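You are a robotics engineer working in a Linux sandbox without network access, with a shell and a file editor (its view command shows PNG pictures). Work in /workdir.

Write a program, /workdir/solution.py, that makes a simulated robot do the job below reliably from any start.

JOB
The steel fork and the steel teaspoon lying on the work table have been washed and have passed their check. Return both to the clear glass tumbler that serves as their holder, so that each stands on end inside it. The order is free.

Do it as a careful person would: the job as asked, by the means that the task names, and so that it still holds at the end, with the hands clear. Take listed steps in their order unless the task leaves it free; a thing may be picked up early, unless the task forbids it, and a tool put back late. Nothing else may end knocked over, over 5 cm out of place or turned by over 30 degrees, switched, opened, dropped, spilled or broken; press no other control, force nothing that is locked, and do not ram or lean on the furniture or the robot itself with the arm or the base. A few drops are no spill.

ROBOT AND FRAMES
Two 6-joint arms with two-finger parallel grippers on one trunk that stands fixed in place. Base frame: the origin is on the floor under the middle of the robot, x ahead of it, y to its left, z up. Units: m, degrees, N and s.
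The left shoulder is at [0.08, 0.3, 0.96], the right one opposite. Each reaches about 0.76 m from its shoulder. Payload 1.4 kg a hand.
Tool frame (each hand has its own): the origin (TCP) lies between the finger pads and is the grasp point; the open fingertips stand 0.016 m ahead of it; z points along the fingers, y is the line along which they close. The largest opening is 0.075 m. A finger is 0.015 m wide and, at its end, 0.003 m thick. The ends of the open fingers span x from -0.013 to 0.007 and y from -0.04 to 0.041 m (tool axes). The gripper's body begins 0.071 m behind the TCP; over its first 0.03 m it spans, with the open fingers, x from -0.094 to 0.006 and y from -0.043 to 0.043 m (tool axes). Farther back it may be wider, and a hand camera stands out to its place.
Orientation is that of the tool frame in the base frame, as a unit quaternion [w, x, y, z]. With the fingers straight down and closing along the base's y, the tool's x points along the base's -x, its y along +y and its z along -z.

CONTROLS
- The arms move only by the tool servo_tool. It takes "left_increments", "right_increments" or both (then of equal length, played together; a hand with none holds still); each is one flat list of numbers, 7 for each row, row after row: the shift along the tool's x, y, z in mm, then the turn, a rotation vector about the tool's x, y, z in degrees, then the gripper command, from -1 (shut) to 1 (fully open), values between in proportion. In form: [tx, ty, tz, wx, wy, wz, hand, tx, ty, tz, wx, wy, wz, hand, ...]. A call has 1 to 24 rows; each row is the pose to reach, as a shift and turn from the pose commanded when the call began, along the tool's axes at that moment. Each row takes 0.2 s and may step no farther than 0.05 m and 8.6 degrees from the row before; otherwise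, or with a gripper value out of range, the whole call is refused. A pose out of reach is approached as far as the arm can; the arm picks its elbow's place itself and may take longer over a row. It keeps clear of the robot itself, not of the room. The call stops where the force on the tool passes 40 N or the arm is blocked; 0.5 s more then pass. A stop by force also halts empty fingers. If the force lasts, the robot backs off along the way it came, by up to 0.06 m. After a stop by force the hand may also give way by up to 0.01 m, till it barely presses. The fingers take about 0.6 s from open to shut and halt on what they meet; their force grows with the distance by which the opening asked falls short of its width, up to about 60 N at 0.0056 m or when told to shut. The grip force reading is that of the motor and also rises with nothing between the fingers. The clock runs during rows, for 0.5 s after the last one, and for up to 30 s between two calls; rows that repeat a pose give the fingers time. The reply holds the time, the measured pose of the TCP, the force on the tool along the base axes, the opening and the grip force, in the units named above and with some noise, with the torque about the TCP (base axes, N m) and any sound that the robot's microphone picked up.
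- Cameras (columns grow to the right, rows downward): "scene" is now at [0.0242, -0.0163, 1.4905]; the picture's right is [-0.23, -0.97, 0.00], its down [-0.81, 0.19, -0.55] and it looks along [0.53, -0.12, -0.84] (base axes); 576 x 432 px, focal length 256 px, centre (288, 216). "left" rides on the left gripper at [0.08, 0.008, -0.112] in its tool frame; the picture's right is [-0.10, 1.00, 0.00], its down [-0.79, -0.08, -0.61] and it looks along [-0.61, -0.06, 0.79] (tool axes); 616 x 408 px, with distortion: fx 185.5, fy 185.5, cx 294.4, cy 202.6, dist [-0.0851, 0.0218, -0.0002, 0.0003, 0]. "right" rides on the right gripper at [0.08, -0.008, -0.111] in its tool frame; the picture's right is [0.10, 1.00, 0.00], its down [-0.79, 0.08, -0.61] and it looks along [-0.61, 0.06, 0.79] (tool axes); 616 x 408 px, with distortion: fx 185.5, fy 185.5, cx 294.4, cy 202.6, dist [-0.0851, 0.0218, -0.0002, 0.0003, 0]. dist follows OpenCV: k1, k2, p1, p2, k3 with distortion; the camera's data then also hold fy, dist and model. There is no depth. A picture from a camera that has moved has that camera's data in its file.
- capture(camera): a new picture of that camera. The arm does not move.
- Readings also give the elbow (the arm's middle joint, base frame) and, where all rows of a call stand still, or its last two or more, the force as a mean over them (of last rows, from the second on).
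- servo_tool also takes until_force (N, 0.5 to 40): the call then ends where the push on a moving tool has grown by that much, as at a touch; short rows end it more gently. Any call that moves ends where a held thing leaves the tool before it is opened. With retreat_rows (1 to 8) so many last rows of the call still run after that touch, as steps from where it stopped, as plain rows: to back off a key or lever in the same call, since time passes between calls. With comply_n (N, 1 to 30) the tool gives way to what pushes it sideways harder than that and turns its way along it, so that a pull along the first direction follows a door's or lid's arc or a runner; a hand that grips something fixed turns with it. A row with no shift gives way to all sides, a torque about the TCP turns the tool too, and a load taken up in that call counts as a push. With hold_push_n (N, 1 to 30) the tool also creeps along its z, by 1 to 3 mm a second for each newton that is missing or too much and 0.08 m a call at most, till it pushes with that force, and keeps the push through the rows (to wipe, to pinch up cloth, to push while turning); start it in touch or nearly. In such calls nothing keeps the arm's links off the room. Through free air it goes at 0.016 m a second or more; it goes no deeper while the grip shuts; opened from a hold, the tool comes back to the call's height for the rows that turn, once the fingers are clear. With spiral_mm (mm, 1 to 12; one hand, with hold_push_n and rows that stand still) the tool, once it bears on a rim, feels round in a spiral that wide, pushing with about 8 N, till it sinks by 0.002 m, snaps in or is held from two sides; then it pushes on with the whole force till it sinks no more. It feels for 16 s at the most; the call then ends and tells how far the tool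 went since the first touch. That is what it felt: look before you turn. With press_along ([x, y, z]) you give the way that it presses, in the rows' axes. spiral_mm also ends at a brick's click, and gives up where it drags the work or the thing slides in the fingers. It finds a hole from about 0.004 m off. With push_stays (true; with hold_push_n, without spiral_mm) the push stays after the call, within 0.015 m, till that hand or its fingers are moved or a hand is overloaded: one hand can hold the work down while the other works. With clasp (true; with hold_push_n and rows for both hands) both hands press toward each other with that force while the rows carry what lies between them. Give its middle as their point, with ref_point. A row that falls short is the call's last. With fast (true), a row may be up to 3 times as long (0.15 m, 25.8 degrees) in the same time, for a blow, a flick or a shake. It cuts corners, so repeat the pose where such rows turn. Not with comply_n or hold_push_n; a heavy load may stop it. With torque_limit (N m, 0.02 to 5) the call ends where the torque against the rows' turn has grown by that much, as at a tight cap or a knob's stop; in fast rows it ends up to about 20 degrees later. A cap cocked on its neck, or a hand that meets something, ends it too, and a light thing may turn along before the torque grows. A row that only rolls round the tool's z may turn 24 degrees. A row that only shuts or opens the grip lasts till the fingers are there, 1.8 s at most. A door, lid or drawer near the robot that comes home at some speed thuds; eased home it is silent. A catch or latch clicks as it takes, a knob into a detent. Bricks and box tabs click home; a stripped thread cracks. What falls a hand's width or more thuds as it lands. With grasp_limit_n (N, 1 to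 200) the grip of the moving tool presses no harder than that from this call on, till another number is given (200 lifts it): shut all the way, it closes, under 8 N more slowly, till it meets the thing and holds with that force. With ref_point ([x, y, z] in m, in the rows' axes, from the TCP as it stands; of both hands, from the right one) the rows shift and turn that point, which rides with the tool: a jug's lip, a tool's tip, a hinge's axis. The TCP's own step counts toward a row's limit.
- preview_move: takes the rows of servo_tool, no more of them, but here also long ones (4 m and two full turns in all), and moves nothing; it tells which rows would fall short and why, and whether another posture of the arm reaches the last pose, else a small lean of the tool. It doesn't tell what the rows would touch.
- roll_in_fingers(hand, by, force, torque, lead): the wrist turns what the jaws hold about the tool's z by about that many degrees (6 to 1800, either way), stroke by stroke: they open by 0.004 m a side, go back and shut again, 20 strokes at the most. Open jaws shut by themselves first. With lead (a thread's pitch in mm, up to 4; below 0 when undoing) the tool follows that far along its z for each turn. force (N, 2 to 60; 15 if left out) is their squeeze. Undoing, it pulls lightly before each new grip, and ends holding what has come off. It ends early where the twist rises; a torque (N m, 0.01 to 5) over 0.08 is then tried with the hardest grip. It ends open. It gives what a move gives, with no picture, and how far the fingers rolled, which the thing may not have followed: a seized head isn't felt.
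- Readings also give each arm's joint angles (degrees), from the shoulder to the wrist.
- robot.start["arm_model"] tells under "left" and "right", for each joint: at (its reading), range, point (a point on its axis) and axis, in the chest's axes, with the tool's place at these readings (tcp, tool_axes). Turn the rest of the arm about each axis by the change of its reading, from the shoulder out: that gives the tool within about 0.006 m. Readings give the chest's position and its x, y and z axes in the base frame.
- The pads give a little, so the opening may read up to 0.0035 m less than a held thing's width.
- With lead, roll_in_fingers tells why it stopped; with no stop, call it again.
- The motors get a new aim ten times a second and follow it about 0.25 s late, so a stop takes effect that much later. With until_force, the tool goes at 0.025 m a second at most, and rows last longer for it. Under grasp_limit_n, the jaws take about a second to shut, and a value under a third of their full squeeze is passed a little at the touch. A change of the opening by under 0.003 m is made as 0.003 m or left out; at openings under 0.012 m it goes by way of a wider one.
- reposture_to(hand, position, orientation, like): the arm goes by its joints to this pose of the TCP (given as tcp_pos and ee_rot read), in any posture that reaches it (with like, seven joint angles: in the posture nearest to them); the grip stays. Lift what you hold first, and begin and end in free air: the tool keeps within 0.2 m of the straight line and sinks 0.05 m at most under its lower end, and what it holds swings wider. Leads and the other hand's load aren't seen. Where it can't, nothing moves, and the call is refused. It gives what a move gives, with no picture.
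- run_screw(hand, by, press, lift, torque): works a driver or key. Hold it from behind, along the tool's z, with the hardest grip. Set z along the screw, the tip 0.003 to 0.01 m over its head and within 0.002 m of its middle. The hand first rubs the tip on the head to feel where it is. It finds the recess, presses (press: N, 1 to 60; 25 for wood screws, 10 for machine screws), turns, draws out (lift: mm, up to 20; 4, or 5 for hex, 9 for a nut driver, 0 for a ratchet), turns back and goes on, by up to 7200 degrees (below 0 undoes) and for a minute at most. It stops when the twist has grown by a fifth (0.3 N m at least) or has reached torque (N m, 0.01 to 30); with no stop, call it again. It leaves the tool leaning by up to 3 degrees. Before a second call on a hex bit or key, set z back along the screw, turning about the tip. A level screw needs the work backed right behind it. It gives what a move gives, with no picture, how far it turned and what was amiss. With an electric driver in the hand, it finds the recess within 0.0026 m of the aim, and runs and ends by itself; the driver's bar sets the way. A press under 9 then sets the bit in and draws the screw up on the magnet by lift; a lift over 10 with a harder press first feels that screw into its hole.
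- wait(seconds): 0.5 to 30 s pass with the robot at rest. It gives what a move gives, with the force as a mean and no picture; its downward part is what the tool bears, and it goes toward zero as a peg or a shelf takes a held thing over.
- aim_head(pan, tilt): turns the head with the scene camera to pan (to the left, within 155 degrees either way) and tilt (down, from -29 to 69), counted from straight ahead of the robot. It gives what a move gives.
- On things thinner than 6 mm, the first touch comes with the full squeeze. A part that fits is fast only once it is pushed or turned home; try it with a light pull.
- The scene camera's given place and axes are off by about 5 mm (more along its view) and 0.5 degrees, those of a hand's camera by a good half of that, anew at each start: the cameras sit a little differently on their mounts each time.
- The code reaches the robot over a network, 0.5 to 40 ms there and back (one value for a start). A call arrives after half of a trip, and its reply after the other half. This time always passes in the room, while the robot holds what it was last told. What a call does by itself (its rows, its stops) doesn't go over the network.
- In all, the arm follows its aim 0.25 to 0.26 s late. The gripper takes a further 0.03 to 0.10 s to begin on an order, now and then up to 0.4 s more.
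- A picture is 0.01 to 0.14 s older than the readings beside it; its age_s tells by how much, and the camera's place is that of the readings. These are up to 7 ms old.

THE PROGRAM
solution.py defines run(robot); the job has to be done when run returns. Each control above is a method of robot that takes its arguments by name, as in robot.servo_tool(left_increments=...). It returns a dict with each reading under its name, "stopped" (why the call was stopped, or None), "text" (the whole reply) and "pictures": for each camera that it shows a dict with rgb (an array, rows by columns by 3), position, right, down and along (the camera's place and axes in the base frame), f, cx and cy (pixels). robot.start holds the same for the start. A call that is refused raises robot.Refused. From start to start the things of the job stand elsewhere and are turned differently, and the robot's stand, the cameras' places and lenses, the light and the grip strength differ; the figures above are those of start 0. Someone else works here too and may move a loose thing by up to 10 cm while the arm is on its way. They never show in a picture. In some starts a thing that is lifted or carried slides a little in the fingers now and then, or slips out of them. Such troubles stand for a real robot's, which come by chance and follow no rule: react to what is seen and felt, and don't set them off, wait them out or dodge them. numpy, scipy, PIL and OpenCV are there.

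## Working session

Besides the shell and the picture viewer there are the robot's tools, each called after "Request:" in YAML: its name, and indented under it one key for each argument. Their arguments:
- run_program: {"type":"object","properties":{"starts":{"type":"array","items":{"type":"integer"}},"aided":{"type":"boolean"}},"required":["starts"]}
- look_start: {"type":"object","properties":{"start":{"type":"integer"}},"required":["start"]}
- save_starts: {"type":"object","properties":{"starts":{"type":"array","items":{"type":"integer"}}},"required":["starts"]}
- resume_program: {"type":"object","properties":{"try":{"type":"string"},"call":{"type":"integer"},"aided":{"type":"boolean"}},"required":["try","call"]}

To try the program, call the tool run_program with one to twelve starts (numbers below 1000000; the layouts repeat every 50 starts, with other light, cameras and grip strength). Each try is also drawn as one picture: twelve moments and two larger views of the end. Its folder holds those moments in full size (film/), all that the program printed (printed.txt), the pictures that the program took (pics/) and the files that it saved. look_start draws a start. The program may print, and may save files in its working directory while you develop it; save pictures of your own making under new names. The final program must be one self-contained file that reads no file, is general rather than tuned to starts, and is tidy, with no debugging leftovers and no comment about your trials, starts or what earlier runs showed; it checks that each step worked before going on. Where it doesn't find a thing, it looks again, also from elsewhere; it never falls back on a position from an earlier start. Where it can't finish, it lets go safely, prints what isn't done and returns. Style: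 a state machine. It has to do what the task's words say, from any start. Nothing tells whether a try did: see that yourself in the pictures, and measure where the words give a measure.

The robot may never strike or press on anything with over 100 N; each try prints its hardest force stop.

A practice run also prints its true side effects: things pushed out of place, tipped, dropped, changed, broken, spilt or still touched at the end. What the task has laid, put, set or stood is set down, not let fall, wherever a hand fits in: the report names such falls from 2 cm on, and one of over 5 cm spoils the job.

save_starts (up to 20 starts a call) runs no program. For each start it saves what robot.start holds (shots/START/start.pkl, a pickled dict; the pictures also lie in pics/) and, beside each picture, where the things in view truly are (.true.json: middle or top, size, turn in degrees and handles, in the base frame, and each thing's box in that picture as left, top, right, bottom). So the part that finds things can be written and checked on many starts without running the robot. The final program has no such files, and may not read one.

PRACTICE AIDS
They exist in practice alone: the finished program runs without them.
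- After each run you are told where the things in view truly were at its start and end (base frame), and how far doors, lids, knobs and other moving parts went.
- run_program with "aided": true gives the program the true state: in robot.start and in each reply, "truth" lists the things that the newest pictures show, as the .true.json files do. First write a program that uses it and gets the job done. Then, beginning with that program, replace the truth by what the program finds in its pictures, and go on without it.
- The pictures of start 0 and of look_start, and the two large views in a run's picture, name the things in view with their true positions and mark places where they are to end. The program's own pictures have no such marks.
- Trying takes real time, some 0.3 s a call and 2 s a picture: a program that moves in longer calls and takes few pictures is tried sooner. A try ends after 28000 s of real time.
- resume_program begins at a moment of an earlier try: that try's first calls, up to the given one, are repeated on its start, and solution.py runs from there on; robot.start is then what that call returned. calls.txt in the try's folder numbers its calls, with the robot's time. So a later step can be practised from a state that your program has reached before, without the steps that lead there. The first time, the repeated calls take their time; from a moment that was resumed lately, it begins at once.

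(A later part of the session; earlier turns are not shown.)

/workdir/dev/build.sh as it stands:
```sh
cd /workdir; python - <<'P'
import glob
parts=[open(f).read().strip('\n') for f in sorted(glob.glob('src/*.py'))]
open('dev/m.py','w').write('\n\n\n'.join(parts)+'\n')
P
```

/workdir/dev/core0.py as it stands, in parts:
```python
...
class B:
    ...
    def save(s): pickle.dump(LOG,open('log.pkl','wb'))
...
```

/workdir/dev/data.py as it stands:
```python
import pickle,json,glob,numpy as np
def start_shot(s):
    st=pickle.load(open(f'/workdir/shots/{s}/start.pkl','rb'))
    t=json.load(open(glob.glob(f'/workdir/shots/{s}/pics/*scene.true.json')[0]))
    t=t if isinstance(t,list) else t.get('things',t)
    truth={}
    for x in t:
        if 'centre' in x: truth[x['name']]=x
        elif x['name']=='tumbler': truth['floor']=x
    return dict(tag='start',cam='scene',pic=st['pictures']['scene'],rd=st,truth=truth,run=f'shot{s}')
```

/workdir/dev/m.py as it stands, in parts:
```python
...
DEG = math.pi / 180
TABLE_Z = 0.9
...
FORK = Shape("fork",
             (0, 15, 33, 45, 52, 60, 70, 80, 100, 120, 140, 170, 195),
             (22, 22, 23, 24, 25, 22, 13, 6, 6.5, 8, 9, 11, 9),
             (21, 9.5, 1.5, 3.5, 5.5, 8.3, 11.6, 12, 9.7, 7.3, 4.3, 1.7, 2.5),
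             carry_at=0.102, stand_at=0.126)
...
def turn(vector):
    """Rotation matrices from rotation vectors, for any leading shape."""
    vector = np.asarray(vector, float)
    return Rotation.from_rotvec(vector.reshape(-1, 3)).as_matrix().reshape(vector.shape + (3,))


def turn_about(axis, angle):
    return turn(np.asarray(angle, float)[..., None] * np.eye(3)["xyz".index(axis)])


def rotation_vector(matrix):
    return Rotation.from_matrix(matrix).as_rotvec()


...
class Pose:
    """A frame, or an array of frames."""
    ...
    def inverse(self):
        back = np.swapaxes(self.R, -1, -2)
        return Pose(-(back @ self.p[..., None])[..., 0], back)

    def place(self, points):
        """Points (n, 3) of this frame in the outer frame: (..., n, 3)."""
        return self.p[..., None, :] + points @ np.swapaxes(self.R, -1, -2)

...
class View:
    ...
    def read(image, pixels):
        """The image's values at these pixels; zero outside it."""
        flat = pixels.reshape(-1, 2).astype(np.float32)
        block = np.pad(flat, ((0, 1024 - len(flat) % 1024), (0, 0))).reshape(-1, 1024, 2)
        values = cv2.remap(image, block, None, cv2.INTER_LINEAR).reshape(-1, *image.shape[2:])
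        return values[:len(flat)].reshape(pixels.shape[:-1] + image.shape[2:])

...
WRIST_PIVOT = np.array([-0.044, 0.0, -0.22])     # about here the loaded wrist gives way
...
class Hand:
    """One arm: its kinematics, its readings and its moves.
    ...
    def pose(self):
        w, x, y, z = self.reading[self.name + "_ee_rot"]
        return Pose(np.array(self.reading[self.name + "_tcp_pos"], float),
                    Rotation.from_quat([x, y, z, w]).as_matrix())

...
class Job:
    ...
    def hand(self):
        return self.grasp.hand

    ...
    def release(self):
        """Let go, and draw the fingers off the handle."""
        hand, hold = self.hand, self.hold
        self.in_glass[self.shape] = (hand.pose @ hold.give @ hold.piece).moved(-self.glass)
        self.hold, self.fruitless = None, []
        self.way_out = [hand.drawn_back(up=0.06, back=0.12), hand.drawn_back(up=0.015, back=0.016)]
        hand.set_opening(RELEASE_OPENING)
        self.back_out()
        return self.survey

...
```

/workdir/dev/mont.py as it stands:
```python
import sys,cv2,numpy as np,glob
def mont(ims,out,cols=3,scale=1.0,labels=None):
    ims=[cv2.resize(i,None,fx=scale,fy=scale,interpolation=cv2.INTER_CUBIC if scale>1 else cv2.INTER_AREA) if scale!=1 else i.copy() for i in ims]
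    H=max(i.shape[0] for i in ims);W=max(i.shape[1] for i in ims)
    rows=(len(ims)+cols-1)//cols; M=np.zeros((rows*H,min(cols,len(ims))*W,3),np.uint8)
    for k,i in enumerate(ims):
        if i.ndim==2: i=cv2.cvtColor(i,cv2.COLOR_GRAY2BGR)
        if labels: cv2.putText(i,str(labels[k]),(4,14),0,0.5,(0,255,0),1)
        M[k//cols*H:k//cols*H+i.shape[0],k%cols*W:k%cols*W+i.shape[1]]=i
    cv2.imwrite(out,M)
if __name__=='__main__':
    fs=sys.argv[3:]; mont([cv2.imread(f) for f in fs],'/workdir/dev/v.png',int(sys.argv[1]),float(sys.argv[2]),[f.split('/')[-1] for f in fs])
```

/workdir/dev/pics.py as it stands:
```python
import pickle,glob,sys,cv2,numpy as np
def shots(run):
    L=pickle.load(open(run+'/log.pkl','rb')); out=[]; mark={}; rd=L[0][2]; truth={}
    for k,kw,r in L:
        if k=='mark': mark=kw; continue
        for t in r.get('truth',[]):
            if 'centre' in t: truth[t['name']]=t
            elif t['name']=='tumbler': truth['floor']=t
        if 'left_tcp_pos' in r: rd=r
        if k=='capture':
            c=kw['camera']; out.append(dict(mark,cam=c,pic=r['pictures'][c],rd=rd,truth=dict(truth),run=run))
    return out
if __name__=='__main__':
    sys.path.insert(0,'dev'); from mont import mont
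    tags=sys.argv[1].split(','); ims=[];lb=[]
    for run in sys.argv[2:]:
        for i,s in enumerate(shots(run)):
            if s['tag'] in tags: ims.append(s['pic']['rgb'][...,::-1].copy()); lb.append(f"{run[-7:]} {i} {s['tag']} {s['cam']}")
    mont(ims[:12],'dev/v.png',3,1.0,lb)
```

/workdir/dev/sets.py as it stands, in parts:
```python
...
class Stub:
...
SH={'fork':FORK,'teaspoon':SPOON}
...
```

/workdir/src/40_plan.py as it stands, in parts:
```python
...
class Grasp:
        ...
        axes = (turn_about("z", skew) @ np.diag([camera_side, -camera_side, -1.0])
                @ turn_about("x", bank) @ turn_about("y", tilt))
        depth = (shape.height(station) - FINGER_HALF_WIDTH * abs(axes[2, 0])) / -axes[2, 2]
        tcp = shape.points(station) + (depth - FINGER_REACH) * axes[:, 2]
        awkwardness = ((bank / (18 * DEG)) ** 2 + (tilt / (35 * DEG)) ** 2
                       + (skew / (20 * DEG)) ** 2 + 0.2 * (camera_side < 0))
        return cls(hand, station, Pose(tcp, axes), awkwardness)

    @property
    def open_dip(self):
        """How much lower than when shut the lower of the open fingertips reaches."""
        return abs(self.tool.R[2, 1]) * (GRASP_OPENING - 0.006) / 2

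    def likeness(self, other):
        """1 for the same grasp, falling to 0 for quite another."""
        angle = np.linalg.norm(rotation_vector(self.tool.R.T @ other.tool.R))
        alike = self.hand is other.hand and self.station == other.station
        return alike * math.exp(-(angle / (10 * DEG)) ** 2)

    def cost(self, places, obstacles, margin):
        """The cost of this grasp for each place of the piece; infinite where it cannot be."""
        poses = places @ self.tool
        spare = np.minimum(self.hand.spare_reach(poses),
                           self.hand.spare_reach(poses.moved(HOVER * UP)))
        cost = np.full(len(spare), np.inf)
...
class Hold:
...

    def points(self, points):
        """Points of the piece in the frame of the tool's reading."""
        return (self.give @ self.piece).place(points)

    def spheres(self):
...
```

```bash
cd /workdir; cat > dev/t46.py <<'E'
from sets import *
import re
rows=[]
for run in sorted(glob.glob('/workdir/runs/02[0-9]*')):
    L=pickle.load(open(run+'/log.pkl','rb')); t=open(run+'/trace.txt').read()
    gives=[]; last=None
    for line in t.split('\n'):
        m_=re.search(r'sight_rim (\S+) give \[(.*?)\]',line)
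        if m_ and (last is None or float(m_[1])>last[0]): last=(float(m_[1]),np.array(m_[2].split(),float))
        if line.startswith(('sight','scout','survey')): last=None
        if line.startswith('insert'): cur=last
        m_=re.search(r'look scene call \d+ true-model\S+ \[(.*?)\] z .* tilt (\d+)',line)
        if m_: gives.append((cur[1],np.array(m_[1].split(),float),float(m_[2])))
    k=0
    for i,x in enumerate(L):
        if x[0]=='mark' and x[1].get('tag')=='insert' and k<len(gives):
            d=x[1]; rd=[y for y in L[:i] if y[0]=='servo_tool'][-1][2]; h=Hand(Stub(rd),d['hand']); sh=SH[d['shape']]
            G=turn(gives[k][0]*DEG); P=h.pose@Pose(WRIST_PIVOT-G@WRIST_PIVOT,G)@Pose(*d['piece'])
            mt=np.arccos(P.R[2,2])/DEG; e=gives[k][1]; dt=gives[k][2]-mt
            # the close look before the grasp
            j=max(j for j in range(i) if L[j][0]=='mark' and L[j][1].get('tag')=='pinch'); rd2=[y for y in L[:j] if y[0]=='servo_tool'][-1][2]; h2=Hand(Stub(rd2),d['hand'])
            Pp=Pose(*d['piece']).inverse(); felt=h2.pose.p[2]-(TABLE_Z+Pp.p[2])
            pitch_err=np.arcsin((h2.pose.R@Pose(*d['piece']).R)[2,0])/DEG
            if h.gap>0.004 and e[2]>-50:
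                rows.append((sh is FORK,dt,e[0],e[0]+dt*DEG*sh.length/2,gives[k][0][1],felt*1000,pitch_err,-np.arcsin(h.pose.R[2,2])/DEG))
                print(run[14:],sh.name[0],d['hand'][0],'dtilt %.0f centre %.0f tip %.0f give %.1f felt %.0f perr %.1f pitch %.0f'%rows[-1][1:])
            k+=1
R=np.array(rows); np.save('res_T.npy',R)
for f in(0,1):
    r=R[R[:,0]==f]; print('fork' if f else 'spoon',len(r),'mean',r[:,1:].mean(0).round(1),'sd',r[:,1:].std(0).round(1)); print(np.corrcoef(r[:,1:].T).round(2))
E
cd dev; python t46.py
```

```text
020_start65 t r dtilt -1 centre -3 tip -3 give 5.0 felt 3 perr 0.1 pitch -4
020_start65 f r dtilt 5 centre -1 tip -1 give 5.4 felt 10 perr -0.1 pitch -14
020_start67 t r dtilt 3 centre -5 tip -5 give -1.8 felt -2 perr 0.5 pitch -6
020_start67 f l dtilt 1 centre -9 tip -9 give 2.0 felt 1 perr -0.1 pitch -18
020_start68 t r dtilt 2 centre 0 tip 0 give 3.1 felt 2 perr 0.4 pitch -6
020_start68 f r dtilt 4 centre 0 tip 0 give 3.6 felt 5 perr 0.1 pitch -16
020_start69 t r dtilt 6 centre -1 tip -1 give 6.4 felt 1 perr 0.6 pitch -0
020_start69 f l dtilt 5 centre 1 tip 1 give 4.7 felt 3 perr -0.4 pitch 6
020_start71 t r dtilt 1 centre -4 tip -4 give -1.7 felt 1 perr -0.2 pitch 10
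020_start71 f l dtilt 0 centre 2 tip 2 give -2.7 felt 2 perr -0.4 pitch 12
020_start72 t r dtilt 1 centre 0 tip 0 give 1.8 felt 5 perr 0.4 pitch 8
020_start72 f l dtilt 11 centre 13 tip 13 give -1.2 felt -1 perr -0.0 pitch 0
020_start73 t r dtilt 1 centre -9 tip -9 give 0.6 felt -1 perr -0.3 pitch 8
020_start73 f l dtilt 4 centre 2 tip 2 give 1.4 felt 0 perr 0.3 pitch 4
020_start74 t r dtilt 2 centre -4 tip -4 give 2.5 felt 1 perr -0.1 pitch -4
020_start74 f l dtilt 0 centre 0 tip 0 give 0.7 felt -0 perr 0.1 pitch -12
020_start75 t r dtilt 2 centre -5 tip -5 give 2.4 felt 1 perr -0.0 pitch -8
020_start75 f l dtilt 2 centre -7 tip -7 give 2.6 felt 2 perr -0.6 pitch -9
020_start76 t r dtilt 2 centre -2 tip -2 give 2.1 felt 1 perr -0.4 pitch 4
020_start76 f l dtilt -0 centre 0 tip -0 give 3.3 felt 6 perr 0.1 pitch 13
020_start77 t r dtilt 9 centre 1 tip 1 give -2.0 felt -1 perr -0.2 pitch 2
020_start77 f l dtilt 10 centre 3 tip 3 give 4.9 felt 1 perr -0.5 pitch -18
020_start79 t r dtilt 1 centre -6 tip -6 give 0.7 felt -0 perr 0.0 pitch 4
020_start79 f l dtilt 1 centre 2 tip 2 give 0.5 felt 3 perr 0.3 pitch -20
021_start81 t r dtilt 1 centre -9 tip -9 give -2.4 felt -0 perr 0.3 pitch 1
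021_start81 f r dtilt 4 centre -4 tip -4 give -2.4 felt -3 perr 0.8 pitch -1
021_start82 t l dtilt -0 centre 1 tip 1 give -1.5 felt 1 perr -0.2 pitch 4
021_start82 f l dtilt 6 centre 7 tip 7 give -1.9 felt -3 perr -0.0 pitch 9
021_start83 t r dtilt 4 centre 1 tip 1 give 3.9 felt 2 perr -0.0 pitch -8
021_start84 f l dtilt -1 centre 1 tip 1 give -2.2 felt -2 perr 0.0 pitch 3
021_start85 t r dtilt -0 centre 3 tip 3 give -4.3 felt -2 perr 0.3 pitch -8
021_start85 f r dtilt 2 centre 3 tip 3 give -2.8 felt -0 perr 0.2 pitch -11
021_start87 t r dtilt -1 centre -2 tip -2 give -0.1 felt 1 perr -0.2 pitch -10
021_start87 f l dtilt -2 centre -4 tip -4 give -0.5 felt -1 perr -0.0 pitch 0
021_start88 t r dtilt -1 centre -10 tip -10 give -0.7 felt -1 perr -0.2 pitch 6
021_start88 f l dtilt 1 centre 0 tip 0 give 3.7 felt 2 perr 0.2 pitch 2
021_start89 t r dtilt 4 centre -5 tip -5 give 2.9 felt 0 perr 0.1 pitch 6
021_start89 f l dtilt 1 centre -4 tip -4 give -3.9 felt -3 perr 0.1 pitch 16
021_start90 f l dtilt -0 centre -8 tip -8 give -2.1 felt -0 perr -0.1 pitch 14
021_start92 t r dtilt -0 centre 1 tip 1 give -1.7 felt -0 perr 0.1 pitch -8
021_start92 f l dtilt -0 centre -5 tip -5 give 0.4 felt 1 perr 0.3 pitch -16
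021_start93 t r dtilt -3 centre 0 tip -0 give -2.0 felt 1 perr 0.1 pitch 8
021_start93 f l dtilt 0 centre 1 tip 1 give 1.6 felt 2 perr -0.2 pitch 3
021_start94 t r dtilt 2 centre -5 tip -5 give 2.1 felt -0 perr 0.3 pitch -4
021_start94 f l dtilt -1 centre -7 tip -7 give -1.5 felt -1 perr -0.1 pitch -16
022_start95 t r dtilt -1 centre 5 tip 5 give 0.1 felt -0 perr -1.1 pitch 2
022_start96 t r dtilt 3 centre -11 tip -11 give 3.0 felt 0 perr -0.3 pitch 6
022_start96 f l dtilt -2 centre -5 tip -5 give -0.2 felt -1 perr -0.7 pitch -6
022_start97 t l dtilt -0 centre 2 tip 2 give 1.1 felt 1 perr -0.0 pitch 2
022_start97 f l dtilt -0 centre 5 tip 5 give 1.4 felt 4 perr 0.1 pitch -8
022_start98 t r dtilt 2 centre 7 tip 7 give -0.4 felt -1 perr 0.1 pitch -12
022_start98 f l dtilt -0 centre -1 tip -1 give 0.6 felt -0 perr -0.2 pitch -22
022_start99 t r dtilt 3 centre 6 tip 6 give 4.0 felt 5 perr -0.2 pitch 6
022_start99 f l dtilt 5 centre -1 tip -1 give 8.4 felt 6 perr 0.2 pitch -9
023_start72 t r dtilt 2 centre 0 tip 0 give 2.0 felt 0 perr -0.5 pitch 4
023_start72 f l dtilt 0 centre -7 tip -7 give -0.9 felt -1 perr -0.1 pitch 1
023_start86 t r dtilt 2 centre 1 tip 1 give 7.3 felt 7 perr -0.2 pitch -13
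023_start86 f l dtilt -2 centre -8 tip -8 give 2.6 felt 6 perr 0.0 pitch -24
023_start90 t l dtilt 4 centre -6 tip -6 give -1.8 felt -2 perr -0.1 pitch 24
023_start90 f l dtilt 3 centre -8 tip -8 give -2.1 felt -3 perr 0.4 pitch 8
024_start50 t r dtilt 1 centre -7 tip -7 give 0.5 felt -0 perr -0.3 pitch 8
024_start50 f r dtilt 0 centre -6 tip -6 give 0.7 felt 2 perr 0.1 pitch -14
024_start53 f r dtilt -0 centre -5 tip -5 give -2.0 felt 1 perr 0.0 pitch -10
024_start56 t r dtilt 3 centre -3 tip -3 give 1.5 felt -0 perr 0.1 pitch 2
024_start56 f l dtilt 1 centre -3 tip -3 give 2.6 felt 0 perr 0.6 pitch -24
024_start60 t l dtilt -0 centre -5 tip -5 give -2.1 felt 1 perr 0.3 pitch 10
024_start60 f l dtilt 1 centre -6 tip -6 give -1.8 felt -1 perr 0.2 pitch 10
024_start64 t r dtilt 4 centre -5 tip -5 give 4.1 felt 6 perr -0.2 pitch 0
024_start64 f l dtilt 2 centre -1 tip -1 give 3.8 felt 2 perr 0.1 pitch 0
024_start73 f l dtilt -1 centre -2 tip -2 give 1.3 felt 0 perr 0.3 pitch 1
024_start77 t r dtilt -2 centre -5 tip -5 give -2.4 felt -1 perr 0.2 pitch 2
024_start77 f l dtilt 7 centre 1 tip 1 give 4.9 felt 1 perr 0.2 pitch -19
024_start77 f r dtilt 0 centre -5 tip -5 give -2.5 felt -1 perr 1.1 pitch -1
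024_start88 t r dtilt -2 centre -10 tip -10 give -0.6 felt -1 perr -0.5 pitch 6
025_start109 t r dtilt 1 centre -1 tip -1 give 1.9 felt -0 perr -0.0 pitch -8
025_start109 f l dtilt 1 centre -6 tip -6 give 1.3 felt 3 perr 0.3 pitch -6
025_start112 t l dtilt 2 centre -3 tip -3 give 2.8 felt 0 perr -0.4 pitch 2
025_start112 f l dtilt 1 centre -4 tip -4 give 3.0 felt 3 perr 0.0 pitch -12
025_start115 f r dtilt 7 centre 12 tip 12 give 6.1 felt 2 perr 0.4 pitch -22
025_start115 f r dtilt 6 centre 9 tip 9 give 5.5 felt 2 perr -0.0 pitch -20
025_start121 t r dtilt -1 centre -1 tip -1 give -1.6 felt 2 perr -0.3 pitch 22
025_start121 f r dtilt 1 centre 0 tip 0 give -1.8 felt -1 perr -0.1 pitch 12
025_start127 t r dtilt -1 centre -4 tip -4 give -2.0 felt -1 perr 0.3 pitch 2
025_start127 f l dtilt 4 centre -7 tip -7 give 5.1 felt 2 perr -0.5 pitch -22
025_start128 t r dtilt -2 centre -5 tip -5 give -2.4 felt -1 perr -0.3 pitch -10
025_start128 f r dtilt -1 centre -5 tip -5 give -2.3 felt -1 perr -0.0 pitch -24
025_start133 t r dtilt 4 centre -5 tip -5 give 4.8 felt 1 perr -0.1 pitch -6
025_start133 f r dtilt 4 centre -3 tip -3 give 4.5 felt 6 perr -0.0 pitch -16
025_start138 t r dtilt -2 centre -3 tip -3 give -0.9 felt -1 perr -0.0 pitch 6
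025_start138 f l dtilt 4 centre -1 tip -1 give 3.9 felt 2 perr -0.4 pitch 6
025_start140 t l dtilt 2 centre -3 tip -3 give -1.3 felt -1 perr 0.4 pitch 22
025_start140 f l dtilt 3 centre -5 tip -5 give -1.4 felt -3 perr 0.2 pitch 12
025_start145 t r dtilt -1 centre -5 tip -5 give -0.2 felt 0 perr -0.4 pitch 4
025_start145 f l dtilt 0 centre -7 tip -7 give -2.0 felt 2 perr 0.1 pitch -4
025_start77 t r dtilt -2 centre -4 tip -4 give -2.5 felt -1 perr 0.3 pitch 2
025_start77 f r dtilt -2 centre 0 tip -0 give -2.6 felt 1 perr 0.7 pitch -4
025_start83 t r dtilt 3 centre 3 tip 3 give 3.6 felt 1 perr -0.1 pitch -6
spoon 47 mean [ 1.1 -2.7 -2.7  0.7  0.5 -0.   1.4] sd [2.3 4.1 4.1 2.6 1.9 0.3 8.3]
[[ 1.    0.13  0.13  0.45  0.19  0.14 -0.03]
 [ 0.13  1.    1.    0.12  0.3  -0.01 -0.3 ]
 [ 0.13  1.    1.    0.12  0.3  -0.01 -0.3 ]
 [ 0.45  0.12  0.12  1.    0.66 -0.1  -0.31]
 [ 0.19  0.3   0.3   0.66  1.   -0.07 -0.13]
 [ 0.14 -0.01 -0.01 -0.1  -0.07  1.   -0.1 ]
 [-0.03 -0.3  -0.3  -0.31 -0.13 -0.1   1.  ]]
fork 50 mean [ 1.9 -1.7 -1.7  1.   1.1  0.1 -5.6] sd [ 2.9  5.   5.   3.   2.7  0.3 11.9]
[[ 1.    0.58  0.58  0.47  0.09 -0.12 -0.1 ]
 [ 0.58  1.    1.    0.24  0.09  0.01 -0.02]
 [ 0.58  1.    1.    0.24  0.09  0.01 -0.02]
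 [ 0.47  0.24  0.24  1.    0.7  -0.24 -0.44]
 [ 0.09  0.09  0.09  0.7   1.   -0.16 -0.35]
 [-0.12  0.01  0.01 -0.24 -0.16  1.    0.01]
 [-0.1  -0.02 -0.02 -0.44 -0.35  0.01  1.  ]]
```

```bash
cd /workdir/dev; python - <<'E'
import numpy as np
np.set_printoptions(precision=2,suppress=True,linewidth=200)
R=np.load('res_T.npy')
for f,L in((0,70),(1,97.5)):
    r=R[R[:,0]==f]; tip=r[:,2]+r[:,1]*np.pi/180*L
    print('tip mean',tip.mean().round(1),'sd',tip.std().round(1),'sorted',np.sort(tip).round())
    for cols in([4],[4,5],[4,5,7]):
        A=np.c_[np.ones(len(r)),r[:,cols]]
        for nm,y in(('tilt',r[:,1]),('tip',tip)):
            c=np.linalg.lstsq(A,y,rcond=None)[0]; e=y-A@c; print(cols,nm,c,'sd',e.std().round(1),'range',e.min().round(),e.max().round())
E
```

```text
tip mean -1.3 sd 5.3 sorted [-13. -12.  -8.  -8.  -8.  -8.  -7.  -7.  -6.  -6.  -5.  -5.  -5.  -5.  -4.  -3.  -3.  -3.  -2.  -2.  -2.  -1.  -1.  -1.  -1.  -1.  -1.  -0.  -0.  -0.   0.   1.   1.   1.   1.   2.   2.   2.   3.
   3.   4.   5.   6.   7.  10.  10.  12.]
[4] tilt [0.82 0.4 ] sd 2.1 range -4.0 9.0
[4] tip [-1.79  0.67] sd 5.0 range -11.0 15.0
[4, 5] tilt [ 0.87  0.51 -0.24] sd 2.1 range -4.0 9.0
[4, 5] tip [-1.9   0.42  0.54] sd 4.9 range -10.0 15.0
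[4, 5, 7] tilt [ 0.79  0.56 -0.26  0.04] sd 2.0 range -4.0 9.0
[4, 5, 7] tip [-1.69  0.29  0.6  -0.11] sd 4.8 range -10.0 15.0
tip mean 1.6 sd 8.8 sorted [-12.  -9.  -8.  -8.  -8.  -7.  -7.  -7.  -6.  -6.  -5.  -5.  -5.  -5.  -4.  -4.  -3.  -3.  -3.  -2.  -2.  -1.  -1.  -0.  -0.  -0.   0.   1.   2.   2.   2.   2.   2.   3.   3.   4.   5.   5.   7.
   7.   7.   8.   8.  10.  13.  17.  19.  20.  23.  31.]
[4] tilt [1.46 0.46] sd 2.6 range -5.0 10.0
[4] tip [0.43 1.18] sd 8.1 range -15.0 32.0
[4, 5] tilt [ 1.7   0.77 -0.49] sd 2.4 range -4.0 9.0
[4, 5] tip [ 0.96  1.89 -1.11] sd 7.8 range -12.0 31.0
[4, 5, 7] tilt [ 1.8   0.81 -0.48  0.03] sd 2.4 range -4.0 9.0
[4, 5, 7] tip [ 1.29  2.02 -1.08  0.09] sd 7.8 range -11.0 31.0
```

```bash
cd /workdir; grep -v find_lying runs/025_start83/trace.txt | sed -n 90,106p | cut -c1-200; ls runs/025_start83/pics | grep scene.png | tail -2; python - <<'E'
import cv2,glob
f=sorted(glob.glob('runs/025_start83/pics/*scene.png'))[-1]; im=cv2.imread(f)
a=cv2.resize(im[125:205,255:335],None,fx=7,fy=7,interpolation=cv2.INTER_CUBIC)
fs=sorted(glob.glob('runs/025_start83/pics/*_left.png'))[-2:]+sorted(glob.glob('runs/025_start83/pics/*_right.png'))[-2:]
import numpy as np
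b=[cv2.resize(cv2.imread(x),(423,280)) for x in fs]
cv2.imwrite('dev/v.png',np.hstack([a,np.vstack([np.hstack(b[:2]),np.hstack(b[2:])])]))
E
```

```text
    look right call 114 
      sight_rim 0.68 give [-0.5  4.5  0.2] glass [-10  -1]
insert call 114 t 223 gap 2.4 true-model(ahead,left,up) [ 6 -1 -7] z [0.981, 1.144] tilt 95 lag -8 cost 1.5
    look scene call 118 true-model(ahead,left,up) [ 6 -3 -3] z [1.017, 1.214] tilt 96 lag -3
      find_rim 0.81 [-14  -2]
      find_rim 0.81 [-14  -2]
release call 126 t 242 gap 2.4 true-model(ahead,left,up) [ 6 -8 -3] z [0.912, 1.109] tilt 96 lag 9 
survey call 130 t 253   
    look scene call 134 
      find_rim 0.76 [-16  -3]
      find_standing teaspoon 0.41 at [ 0.726 -0.011  0.971] hd -113 err [-10  -3  -2] yaw -113.0 tilt 75 z [0.904, 1.041]
      find_standing fork 0.25 at [ 0.712 -0.004  0.996] hd -38 err [-25   0   2] yaw -61.0 tilt 61 z [0.903, 1.084]
      find_standing fork 0.07 at [ 0.719 -0.     0.996] hd -46 err [-18   4   2] yaw -61.0 tilt 61 z [0.903, 1.084]
scout call 134 t 261   
    look left call 136 
      sight_rim 0.48 give [ 1.8 -8.9 -0.2] glass [  9 -16]
      find_standing teaspoon 0.45 at [ 0.741 -0.026  0.973] hd -95 err [  5 -18   0] yaw -113.0 tilt 75 z [0.904, 1.041]
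145_scene.png
163_scene.png
```

View /workdir/dev/v.png

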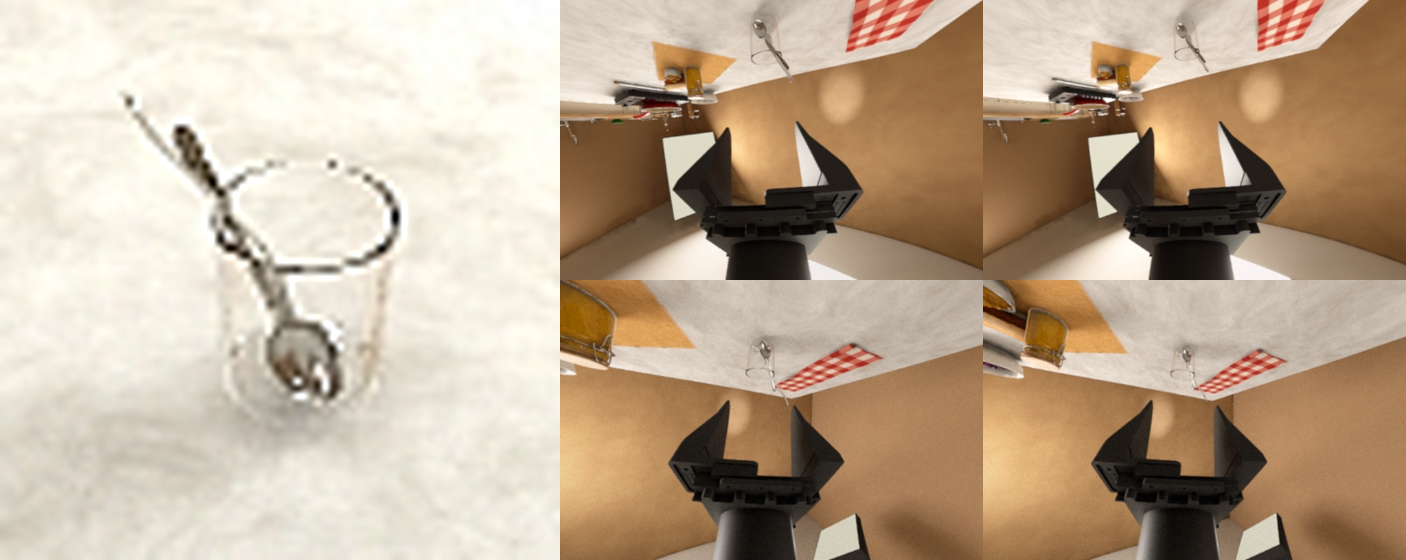

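```bash
cd /workdir; python - <<'E'
def sub(p,a,b):
    s=open(p).read(); assert s.count(a)==1,(p,a); open(p,'w').write(s.replace(a,b))
sub('src/40_plan.py','''    def points(self, points):
        """Points of the piece in the frame of the tool's reading."""
        return (self.give @ self.piece).place(points)
''','''    @property
    def frame(self):
        """The piece in the frame of the tool's reading; half the droop was there at the grasp."""
        droop = rotation_vector(self.give.R)[1]
        return self.give @ Pose(np.zeros(3), turn_about("y", -droop / 2)) @ self.piece

    def points(self, points):
        return self.frame.place(points)
''')
sub('src/50_job.py','(hand.pose @ hold.give @ hold.piece).moved','(hand.pose @ hold.frame).moved')
E
sh dev/build.sh; cd dev; python t45.py runs/025_start115 runs/025_start127 runs/025_start133 runs/025_start128 runs/024_start77 runs/022_start99 runs/023_start86; cd ..; python -m pyflakes dev/m.py 2>&1 | head; python - <<'E'
import ast,re
s=open('/workdir/dev/m.py').read(); t=ast.parse(s)
names=set()
for n in ast.walk(t):
    if isinstance(n,(ast.FunctionDef,ast.ClassDef)): names.add(n.name)
    if isinstance(n,ast.Name) and isinstance(n.ctx,ast.Store): names.add(n.id)
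    if isinstance(n,ast.Attribute) and isinstance(n.ctx,ast.Store): names.add(n.attr)
    if isinstance(n,ast.arg): names.add(n.arg)
print([n for n in names if len(re.findall(r'\b'+n+r'\b',s))<2]); print(len(s.split('\n')))
E
```

```text
025_start115 t plan tip [-3. -0. 30.] pitch -6 measured [-1. -1. 31.] pitch -6 err 11 10 -3 inside [-21.   0. -74.] 1.7
025_start115 f plan tip [ 6.  0. 30.] pitch -20 measured [12. -1. 35.] pitch -22 err 12  5  3 inside [ -9.  12. -79.] 4.4
025_start115 f plan tip [ 6.  0. 30.] pitch -20 measured [ 7. -2. 31.] pitch -20 err 9 9 0 inside [-12.  12. -79.] 4.8
025_start127 t plan tip [-3. -0. 30.] pitch 2 measured [-5. -1. 31.] pitch 2 err -4  0  3 inside [  6.   0. -76.] 0.9
025_start127 f plan tip [-9.  0. 30.] pitch -20 measured [-4.  1. 31.] pitch -22 err -7 -6  1 inside [-21.   0. -79.] 2.3
025_start133 t plan tip [-6. -0. 30.] pitch -4 measured [ 2.  1. 32.] pitch -6 err -5  2  1 inside [-21.  -0. -77.] 1.0
025_start133 f plan tip [-9. -0. 30.] pitch -16 measured [-6. -1. 29.] pitch -16 err -3 -2  0 inside [-21.  -0. -79.] 1.5
025_start128 t plan tip [-6.  0. 30.] pitch -12 measured [-11.   0.  30.] pitch -10 err -5  3 -1 inside [-21.   0. -72.] 4.2
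025_start128 f plan tip [-12.  -0.  30.] pitch -24 measured [-14.  -1.  31.] pitch -24 err -5  2  1 inside [-21.   0. -69.] 6.1
024_start77 t plan tip [-3. -0. 30.] pitch 2 measured [-4. -1. 30.] pitch 2 err -5  6  4 inside [  6.  -0. -74.] 1.1
024_start77 f plan tip [-12.   0.  30.] pitch -18 measured [-3.  2. 22.] pitch -19 err  1 -2  3 inside [-21.  -6. -79.] 3.3
024_start77 f plan tip [-6.  0. 30.] pitch -4 measured [-9. -1. 30.] pitch -1 err -5  5  2 inside [-21.  -0. -79.] 1.1
022_start99 t plan tip [ 0.  0. 30.] pitch 6 measured [-2.  1. 28.] pitch 6 err  6  9 -9 inside [  0.   0. -79.] 0.2
022_start99 f plan tip [-9. -0. 30.] pitch -10 measured [-10.  -2.  29.] pitch -9 err -1 -5  0 inside [-12. -12. -79.] 2.0
023_start86 t plan tip [-3. -0. 30.] pitch -14 measured [ 0.  1. 22.] pitch -13 err  1 -8 -1 inside [-21.  -0. -79.] 3.6
023_start86 f plan tip [-9. -0. 30.] pitch -22 measured [-4.  3. 31.] pitch -24 err -8  5 -1 inside [-21.   0. -79.] 4.1
python3.13: No module named pyflakes
['__getitem__', '__matmul__']
1307
```

```bash
cd /workdir; sh dev/build.sh; cp dev/m.py solution.py
```

```text
(no output)
```

Request:
run_program:
  starts: [200,201,202,203,204,205,206,207,208,209,210,211]

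```text
start 200: the program ran to its end; ended at 121 s after 67 calls; force stops 0; side effects: none; picture: runs/026_start200/film.png
truly, at the start (base frame, m): fork middle [0.432, -0.012, 0.911], turned -110.0 degrees; tumbler top [0.61, -0.175, 0.912], turned 93.0 degrees; teaspoon middle [0.413, -0.211, 0.907], turned -147.0 degrees; tumbler middle [0.61, -0.175, 0.946], turned 93.0 degrees; cutlery drawer middle [0.556, 0.027, 0.768], slid to 0.0 (shut 0.0, open 0.34); utensil drawer middle [0.556, -0.55, 0.768], slid to 0.0 (shut 0.0, open 0.34)
truly, at the end (base frame, m): fork middle [0.634, -0.168, 0.994], turned -165.0 degrees; tumbler top [0.61, -0.175, 0.912], turned 93.0 degrees; teaspoon middle [0.637, -0.173, 0.975], turned -137.0 degrees; utensil drawer middle [0.556, -0.55, 0.768], slid to 0.0 (shut 0.0, open 0.34)
truly, parts that move: cutlery drawer slides from 0 (shut) to 340 (open) mm: 0 at the start, 0 to 0 on the way, 0 at the end; utensil drawer slides from 0 (shut) to 340 (open) mm: 0 at the start, 0 to 0 on the way, 0 at the end; wire clamp lever turns from 0 (shut) to 155 (open) degrees: -0 at the start, -0 to -0 on the way, -0 at the end; wire clamp loop turns from 0 (shut) to 235 (open) degrees: -0.3 at the start, -0.3 to -0.3 on the way, -0.3 at the end; wooden jar lid turns from 0 (shut) to 125 (open) degrees: -0 at the start, -0 to -0 on the way, -0 at the end; wire clamp bow slides from 0 (shut) to 9 (open) mm: 1.5 at the start, 1.5 to 1.5 on the way, 1.5 at the end
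The teaspoon stands in the glass.
The fork stands in the glass.

start 201: the program ran to its end; ended at 224 s after 110 calls; force stops 0; side effects: none; picture: runs/026_start201/film.png
truly, at the start (base frame, m): fork middle [0.469, 0.033, 0.911], turned 19.0 degrees; tumbler top [0.736, -0.029, 0.912], turned -67.0 degrees; teaspoon middle [0.408, -0.141, 0.907], turned -43.0 degrees; cutlery drawer middle [0.556, 0.077, 0.768], slid to 0.0 (shut 0.0, open 0.34); utensil drawer middle [0.556, -0.5, 0.768], slid to 0.0 (shut 0.0, open 0.34)
truly, at the end (base frame, m): fork middle [0.767, -0.025, 0.99], turned -170.0 degrees; tumbler top [0.736, -0.029, 0.912], turned -67.0 degrees; teaspoon middle [0.762, -0.017, 0.975], turned -105.0 degrees
truly, parts that move: cutlery drawer slides from 0 (shut) to 340 (open) mm: 0 at the start, 0 to 0 on the way, 0 at the end; utensil drawer slides from 0 (shut) to 340 (open) mm: 0 at the start, 0 to 0 on the way, 0 at the end; wooden jar lid turns from 0 (shut) to 125 (open) degrees: -0 at the start, -0 to -0 on the way, -0 at the end; wire clamp bow slides from 0 (shut) to 9 (open) mm: 1.5 at the start, 1.5 to 1.5 on the way, 1.5 at the end; wire clamp lever turns from 0 (shut) to 155 (open) degrees: -0 at the start, -0 to -0 on the way, -0 at the end
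Setback in step 'pinch': the left hand was stopped: stopped in row 9 (left hand): the held thing left the tool; the commanded pose is now the measured one
Setback in step 'lay': the right hand was stopped: stopped in row 6 (right hand): the held thing left the tool; the commanded pose is now the measured one
The teaspoon stands in the glass.
The fork stands in the glass.

start 202: the program ran to its end; ended at 112 s after 64 calls; force stops 0; side effects: none; picture: runs/026_start202/film.png
truly, at the start (base frame, m): fork middle [0.482, 0.266, 0.911], turned -75.0 degrees; tumbler top [0.543, -0.05, 0.912], turned 87.0 degrees; teaspoon middle [0.374, -0.078, 0.907], turned 108.0 degrees; utensil drawer middle [0.506, -0.5, 0.768], slid to 0.0 (shut 0.0, open 0.34); cutlery drawer middle [0.506, 0.077, 0.768], slid to 0.0 (shut 0.0, open 0.34); tumbler middle [0.543, -0.05, 0.946], turned 87.0 degrees
truly, at the end (base frame, m): fork middle [0.562, -0.076, 0.993], turned 136.0 degrees; tumbler top [0.543, -0.05, 0.912], turned 87.0 degrees; teaspoon middle [0.569, -0.054, 0.973], turned -137.0 degrees; utensil drawer middle [0.506, -0.5, 0.768], slid to 0.0 (shut 0.0, open 0.34)
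truly, parts that move: utensil drawer slides from 0 (shut) to 340 (open) mm: 0 at the start, 0 to 0 on the way, 0 at the end; cutlery drawer slides from 0 (shut) to 340 (open) mm: 0 at the start, 0 to 0 on the way, 0 at the end; wire clamp lever turns from 0 (shut) to 155 (open) degrees: -0 at the start, -0 to -0 on the way, -0 at the end; wire clamp bow slides from 0 (shut) to 9 (open) mm: 1.5 at the start, 1.5 to 1.5 on the way, 1.5 at the end; wire clamp loop turns from 0 (shut) to 235 (open) degrees: -0.3 at the start, -0.3 to -0.3 on the way, -0.3 at the end; wooden jar lid turns from 0 (shut) to 125 (open) degrees: -0 at the start, -0 to -0 on the way, -0 at the end
The teaspoon stands in the glass.
The fork stands in the glass.

start 203: the program ran to its end; ended at 203 s after 115 calls; force stops 0; side effects: none; picture: runs/026_start203/film.png
truly, at the start (base frame, m): fork middle [0.376, 0.123, 0.911], turned -70.0 degrees; tumbler top [0.675, -0.137, 0.912], turned -29.0 degrees; teaspoon middle [0.544, -0.052, 0.907], turned 111.0 degrees; utensil drawer middle [0.506, -0.55, 0.768], slid to 0.0 (shut 0.0, open 0.34); cutlery drawer middle [0.506, 0.027, 0.768], slid to 0.0 (shut 0.0, open 0.34)
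truly, at the end (base frame, m): fork middle [0.703, -0.105, 1.002], turned -136.0 degrees; tumbler top [0.675, -0.137, 0.912], turned -29.0 degrees; teaspoon middle [0.702, -0.128, 0.976], turned -160.0 degrees; utensil drawer middle [0.506, -0.55, 0.768], slid to 0.0 (shut 0.0, open 0.34)
truly, parts that move: utensil drawer slides from 0 (shut) to 340 (open) mm: 0 at the start, 0 to 0 on the way, 0 at the end; cutlery drawer slides from 0 (shut) to 340 (open) mm: 0 at the start, 0 to 0 on the way, 0 at the end; wire clamp lever turns from 0 (shut) to 155 (open) degrees: -0 at the start, -0 to -0 on the way, -0 at the end; wire clamp bow slides from 0 (shut) to 9 (open) mm: 1.5 at the start, 1.5 to 1.5 on the way, 1.5 at the end; wooden jar lid turns from 0 (shut) to 125 (open) degrees: -0 at the start, -0 to -0 on the way, -0 at the end
The teaspoon stands in the glass.
The fork stands in the glass.

start 204: the program ran to its end; ended at 301 s after 146 calls; force stops 0; side effects: none; picture: runs/026_start204/film.png
truly, at the start (base frame, m): fork middle [0.45, 0.186, 0.911], turned -55.0 degrees; tumbler top [0.606, 0.1, 0.912], turned -65.0 degrees; teaspoon middle [0.488, -0.129, 0.907], turned -84.0 degrees; cutlery drawer middle [0.506, 0.127, 0.768], slid to 0.0 (shut 0.0, open 0.34); tumbler middle [0.606, 0.1, 0.946], turned -65.0 degrees; utensil drawer middle [0.506, -0.45, 0.768], slid to 0.0 (shut 0.0, open 0.34)
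truly, at the end (base frame, m): fork middle [0.636, 0.093, 0.99], turned 169.0 degrees; tumbler top [0.606, 0.1, 0.912], turned -65.0 degrees; teaspoon middle [0.635, 0.101, 0.976], turned -130.0 degrees; utensil drawer middle [0.506, -0.45, 0.768], slid to 0.0 (shut 0.0, open 0.34)
truly, parts that move: cutlery drawer slides from 0 (shut) to 340 (open) mm: 0 at the start, 0 to 0 on the way, 0 at the end; utensil drawer slides from 0 (shut) to 340 (open) mm: 0 at the start, 0 to 0 on the way, 0 at the end; wire clamp bow slides from 0 (shut) to 9 (open) mm: 1.5 at the start, 1.5 to 1.5 on the way, 1.5 at the end; wire clamp lever turns from 0 (shut) to 155 (open) degrees: -0 at the start, -0 to -0 on the way, -0 at the end; wooden jar lid turns from 0 (shut) to 125 (open) degrees: -0 at the start, -0 to -0 on the way, -0 at the end
Setback in step 'approach': the teaspoon is not where it was seen
Setback in step 'lay': the left hand was stopped: stopped in row 7 (left hand): the held thing left the tool; the commanded pose is now the measured one
Setback in step 'sight': the right hand was stopped: stopped in row 11 (right hand): the held thing left the tool; the commanded pose is now the measured one
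The teaspoon stands in the glass.
Not confirmed: the fork was put in the glass but is not seen.

start 205: the program ran to its end; ended at 168 s after 94 calls; force stops 0; side effects: none; picture: runs/026_start205/film.png
truly, at the start (base frame, m): fork middle [0.444, 0.033, 0.911], turned -49.0 degrees; tumbler top [0.589, -0.059, 0.912], turned -88.0 degrees; teaspoon middle [0.471, -0.188, 0.907], turned -170.0 degrees; utensil drawer middle [0.506, -0.55, 0.768], slid to 0.0 (shut 0.0, open 0.34); cutlery drawer middle [0.506, 0.027, 0.768], slid to 0.0 (shut 0.0, open 0.34)
truly, at the end (base frame, m): fork middle [0.614, -0.042, 0.991], turned -146.0 degrees; teaspoon middle [0.614, -0.045, 0.975], turned 159.0 degrees; utensil drawer middle [0.506, -0.55, 0.768], slid to 0.0 (shut 0.0, open 0.34)
truly, parts that move: utensil drawer slides from 0 (shut) to 340 (open) mm: 0 at the start, 0 to 0 on the way, 0 at the end; cutlery drawer slides from 0 (shut) to 340 (open) mm: 0 at the start, 0 to 0 on the way, 0 at the end; wire clamp lever turns from 0 (shut) to 155 (open) degrees: -0 at the start, -0 to -0 on the way, -0 at the end; wire clamp bow slides from 0 (shut) to 9 (open) mm: 1.5 at the start, 1.5 to 1.5 on the way, 1.5 at the end; wooden jar lid turns from 0 (shut) to 125 (open) degrees: -0 at the start, -0 to -0 on the way, -0 at the end; wire clamp loop turns from 0 (shut) to 235 (open) degrees: -0.3 at the start, -0.3 to -0.3 on the way, -0.3 at the end
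The teaspoon stands in the glass.
The fork stands in the glass.

start 206: the program ran to its end; ended at 127 s after 68 calls; force stops 0; side effects: none; picture: runs/026_start206/film.png
truly, at the start (base frame, m): fork middle [0.342, 0.126, 0.911], turned -129.0 degrees; tumbler top [0.73, -0.08, 0.912], turned -118.0 degrees; teaspoon middle [0.4, -0.217, 0.907], turned 83.0 degrees; utensil drawer middle [0.506, -0.5, 0.768], slid to 0.0 (shut 0.0, open 0.34); cutlery drawer middle [0.506, 0.077, 0.768], slid to 0.0 (shut 0.0, open 0.34)
truly, at the end (base frame, m): fork middle [0.758, -0.093, 0.99], turned 155.0 degrees; tumbler top [0.73, -0.08, 0.912], turned -117.0 degrees; teaspoon middle [0.758, -0.086, 0.976], turned -143.0 degrees; utensil drawer middle [0.506, -0.5, 0.768], slid to 0.0 (shut 0.0, open 0.34)
truly, parts that move: utensil drawer slides from 0 (shut) to 340 (open) mm: 0 at the start, 0 to 0 on the way, 0 at the end; cutlery drawer slides from 0 (shut) to 340 (open) mm: 0 at the start, 0 to 0 on the way, 0 at the end; wire clamp lever turns from 0 (shut) to 155 (open) degrees: -0 at the start, -0 to -0 on the way, -0 at the end; wire clamp bow slides from 0 (shut) to 9 (open) mm: 1.5 at the start, 1.5 to 1.5 on the way, 1.5 at the end; wooden jar lid turns from 0 (shut) to 125 (open) degrees: -0 at the start, -0 to -0 on the way, -0 at the end; wire clamp loop turns from 0 (shut) to 235 (open) degrees: -0.3 at the start, -0.3 to -0.3 on the way, -0.3 at the end
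The teaspoon stands in the glass.
The fork stands in the glass.

start 207: the program ran to its end; ended at 222 s after 113 calls; force stops 0; side effects: none; picture: runs/026_start207/film.png
truly, at the start (base frame, m): fork middle [0.524, 0.22, 0.911], turned -121.0 degrees; tumbler top [0.746, 0.001, 0.912], turned -32.0 degrees; teaspoon middle [0.573, -0.238, 0.907], turned -71.0 degrees; utensil drawer middle [0.656, -0.5, 0.768], slid to 0.0 (shut 0.0, open 0.34); cutlery drawer middle [0.656, 0.077, 0.768], slid to 0.0 (shut 0.0, open 0.34)
truly, at the end (base frame, m): fork middle [0.775, -0.011, 0.991], turned 161.0 degrees; tumbler top [0.746, 0.001, 0.912], turned -32.0 degrees; teaspoon middle [0.773, 0.007, 0.975], turned -113.0 degrees
truly, parts that move: utensil drawer slides from 0 (shut) to 340 (open) mm: 0 at the start, 0 to 0 on the way, 0 at the end; cutlery drawer slides from 0 (shut) to 340 (open) mm: 0 at the start, 0 to 0 on the way, 0 at the end; wooden jar lid turns from 0 (shut) to 125 (open) degrees: -0 at the start, -0 to -0 on the way, -0 at the end; wire clamp lever turns from 0 (shut) to 155 (open) degrees: -0 at the start, -0 to -0 on the way, -0 at the end
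Setback in step 'pinch': the right hand was stopped: stopped in row 9 (right hand): the held thing left the tool; the commanded pose is now the measured one
The teaspoon stands in the glass.
The fork stands in the glass.

start 208: the program ran to its end; ended at 290 s after 136 calls; force stops 0; side effects: none; picture: runs/026_start208/film.png
truly, at the start (base frame, m): fork middle [0.496, 0.142, 0.911], turned 66.0 degrees; tumbler top [0.771, -0.013, 0.912], turned 14.0 degrees; teaspoon middle [0.532, -0.141, 0.907], turned -55.0 degrees; cutlery drawer middle [0.556, 0.077, 0.768], slid to 0.0 (shut 0.0, open 0.34); utensil drawer middle [0.556, -0.5, 0.768], slid to 0.0 (shut 0.0, open 0.34)
truly, at the end (base frame, m): fork middle [0.797, -0.028, 0.99], turned 152.0 degrees; tumbler top [0.77, -0.013, 0.912], turned 14.0 degrees; teaspoon middle [0.847, 0.194, 0.908], turned 140.0 degrees
truly, parts that move: cutlery drawer slides from 0 (shut) to 340 (open) mm: 0 at the start, 0 to 0 on the way, 0 at the end; utensil drawer slides from 0 (shut) to 340 (open) mm: 0 at the start, 0 to 0 on the way, 0 at the end; wooden jar lid turns from 0 (shut) to 125 (open) degrees: -0 at the start, -0 to -0 on the way, -0 at the end; wire clamp bow slides from 0 (shut) to 9 (open) mm: 1.5 at the start, 1.5 to 1.5 on the way, 1.5 at the end; wire clamp loop turns from 0 (shut) to 235 (open) degrees: -0.3 at the start, -0.3 to -0.3 on the way, -0.3 at the end; wire clamp lever turns from 0 (shut) to 155 (open) degrees: -0 at the start, -0 to -0 on the way, -0 at the end
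Setback in step 'pinch': the right hand was stopped: stopped in row 8 (right hand): the held thing left the tool; the commanded pose is now the measured one
Setback in step 'pinch': the right hand was stopped: stopped in row 5 (right hand): the held thing left the tool; the commanded pose is now the measured one
Setback in step 'insert': the right hand was stopped: stopped in row 5 (right hand): the held thing left the tool; the commanded pose is now the measured one
Setback in step 'plan': no hand can get at the teaspoon
Setback in step 'plan': no hand can get at the teaspoon
Setback in step 'plan': no hand can get at the teaspoon
Setback in step 'pinch': the left hand was stopped: stopped in row 6 (left hand): the held thing left the tool; the commanded pose is now the measured one
Not done: the teaspoon is not in the glass.
The fork stands in the glass.

start 209: the program ran to its end; ended at 206 s after 99 calls; force stops 0; side effects: none; picture: runs/026_start209/film.png
truly, at the start (base frame, m): fork middle [0.49, 0.082, 0.911], turned 87.0 degrees; tumbler top [0.702, 0.081, 0.912], turned 99.0 degrees; teaspoon middle [0.554, -0.089, 0.907], turned 154.0 degrees; utensil drawer middle [0.606, -0.5, 0.768], slid to 0.0 (shut 0.0, open 0.34); cutlery drawer middle [0.606, 0.077, 0.768], slid to 0.0 (shut 0.0, open 0.34)
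truly, at the end (base frame, m): fork middle [0.719, 0.068, 0.999], turned 155.0 degrees; teaspoon middle [0.715, 0.099, 0.971], turned -81.0 degrees
truly, parts that move: utensil drawer slides from 0 (shut) to 340 (open) mm: 0 at the start, 0 to 0 on the way, 0 at the end; cutlery drawer slides from 0 (shut) to 340 (open) mm: 0 at the start, 0 to 0 on the way, 0 at the end; wire clamp lever turns from 0 (shut) to 155 (open) degrees: -0 at the start, -0 to -0 on the way, -0 at the end; wooden jar lid turns from 0 (shut) to 125 (open) degrees: -0 at the start, -0 to -0 on the way, -0 at the end; wire clamp loop turns from 0 (shut) to 235 (open) degrees: -0.3 at the start, -0.3 to -0.3 on the way, -0.3 at the end; wire clamp bow slides from 0 (shut) to 9 (open) mm: 1.5 at the start, 1.5 to 1.5 on the way, 1.5 at the end
Setback in step 'lay': the right hand was stopped: stopped in row 11 (right hand): the held thing left the tool; the commanded pose is now the measured one
Not confirmed: the teaspoon was put in the glass but is not seen.
The fork stands in the glass.

start 210: the program ran to its end; ended at 132 s after 67 calls; force stops 0; side effects: none; picture: runs/026_start210/film.png
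truly, at the start (base frame, m): fork middle [0.497, 0.114, 0.911], turned 37.0 degrees; tumbler top [0.698, 0.114, 0.912], turned -107.0 degrees; teaspoon middle [0.499, -0.169, 0.907], turned 97.0 degrees; cutlery drawer middle [0.506, 0.127, 0.768], slid to 0.0 (shut 0.0, open 0.34); utensil drawer middle [0.506, -0.45, 0.768], slid to 0.0 (shut 0.0, open 0.34); tumbler middle [0.698, 0.114, 0.946], turned -107.0 degrees
truly, at the end (base frame, m): fork middle [0.725, 0.099, 0.99], turned 152.0 degrees; tumbler top [0.698, 0.114, 0.912], turned -107.0 degrees; teaspoon middle [0.726, 0.107, 0.975], turned -143.0 degrees; utensil drawer middle [0.506, -0.45, 0.768], slid to 0.0 (shut 0.0, open 0.34)
truly, parts that move: cutlery drawer slides from 0 (shut) to 340 (open) mm: 0 at the start, 0 to 0 on the way, 0 at the end; utensil drawer slides from 0 (shut) to 340 (open) mm: 0 at the start, 0 to 0 on the way, 0 at the end; wire clamp lever turns from 0 (shut) to 155 (open) degrees: -0 at the start, -0 to -0 on the way, -0 at the end; wire clamp bow slides from 0 (shut) to 9 (open) mm: 1.5 at the start, 1.5 to 1.5 on the way, 1.5 at the end; wooden jar lid turns from 0 (shut) to 125 (open) degrees: -0 at the start, -0 to -0 on the way, -0 at the end; wire clamp loop turns from 0 (shut) to 235 (open) degrees: -0.3 at the start, -0.3 to -0.3 on the way, -0.3 at the end
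The teaspoon stands in the glass.
The fork stands in the glass.

start 211: the program ran to its end; ended at 164 s after 89 calls; force stops 0; side effects: none; picture: runs/026_start211/film.png
truly, at the start (base frame, m): fork middle [0.459, 0.101, 0.911], turned -6.0 degrees; tumbler top [0.572, -0.036, 0.912], turned 112.0 degrees; teaspoon middle [0.398, -0.055, 0.907], turned 159.0 degrees; cutlery drawer middle [0.506, 0.127, 0.768], slid to 0.0 (shut 0.0, open 0.34); utensil drawer middle [0.506, -0.45, 0.768], slid to 0.0 (shut 0.0, open 0.34); tumbler middle [0.572, -0.036, 0.946], turned 112.0 degrees
truly, at the end (base frame, m): fork middle [0.601, -0.026, 0.99], turned -162.0 degrees; teaspoon middle [0.601, -0.037, 0.975], turned 127.0 degrees; utensil drawer middle [0.506, -0.45, 0.768], slid to 0.0 (shut 0.0, open 0.34)
truly, parts that move: cutlery drawer slides from 0 (shut) to 340 (open) mm: 0 at the start, 0 to 0 on the way, 0 at the end; utensil drawer slides from 0 (shut) to 340 (open) mm: 0 at the start, 0 to 0 on the way, 0 at the end; wire clamp lever turns from 0 (shut) to 155 (open) degrees: -0 at the start, -0 to -0 on the way, -0 at the end; wire clamp bow slides from 0 (shut) to 9 (open) mm: 1.5 at the start, 1.5 to 1.5 on the way, 1.5 at the end; wooden jar lid turns from 0 (shut) to 125 (open) degrees: -0 at the start, -0 to -0 on the way, -0 at the end
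The teaspoon stands in the glass.
The fork stands in the glass.
```

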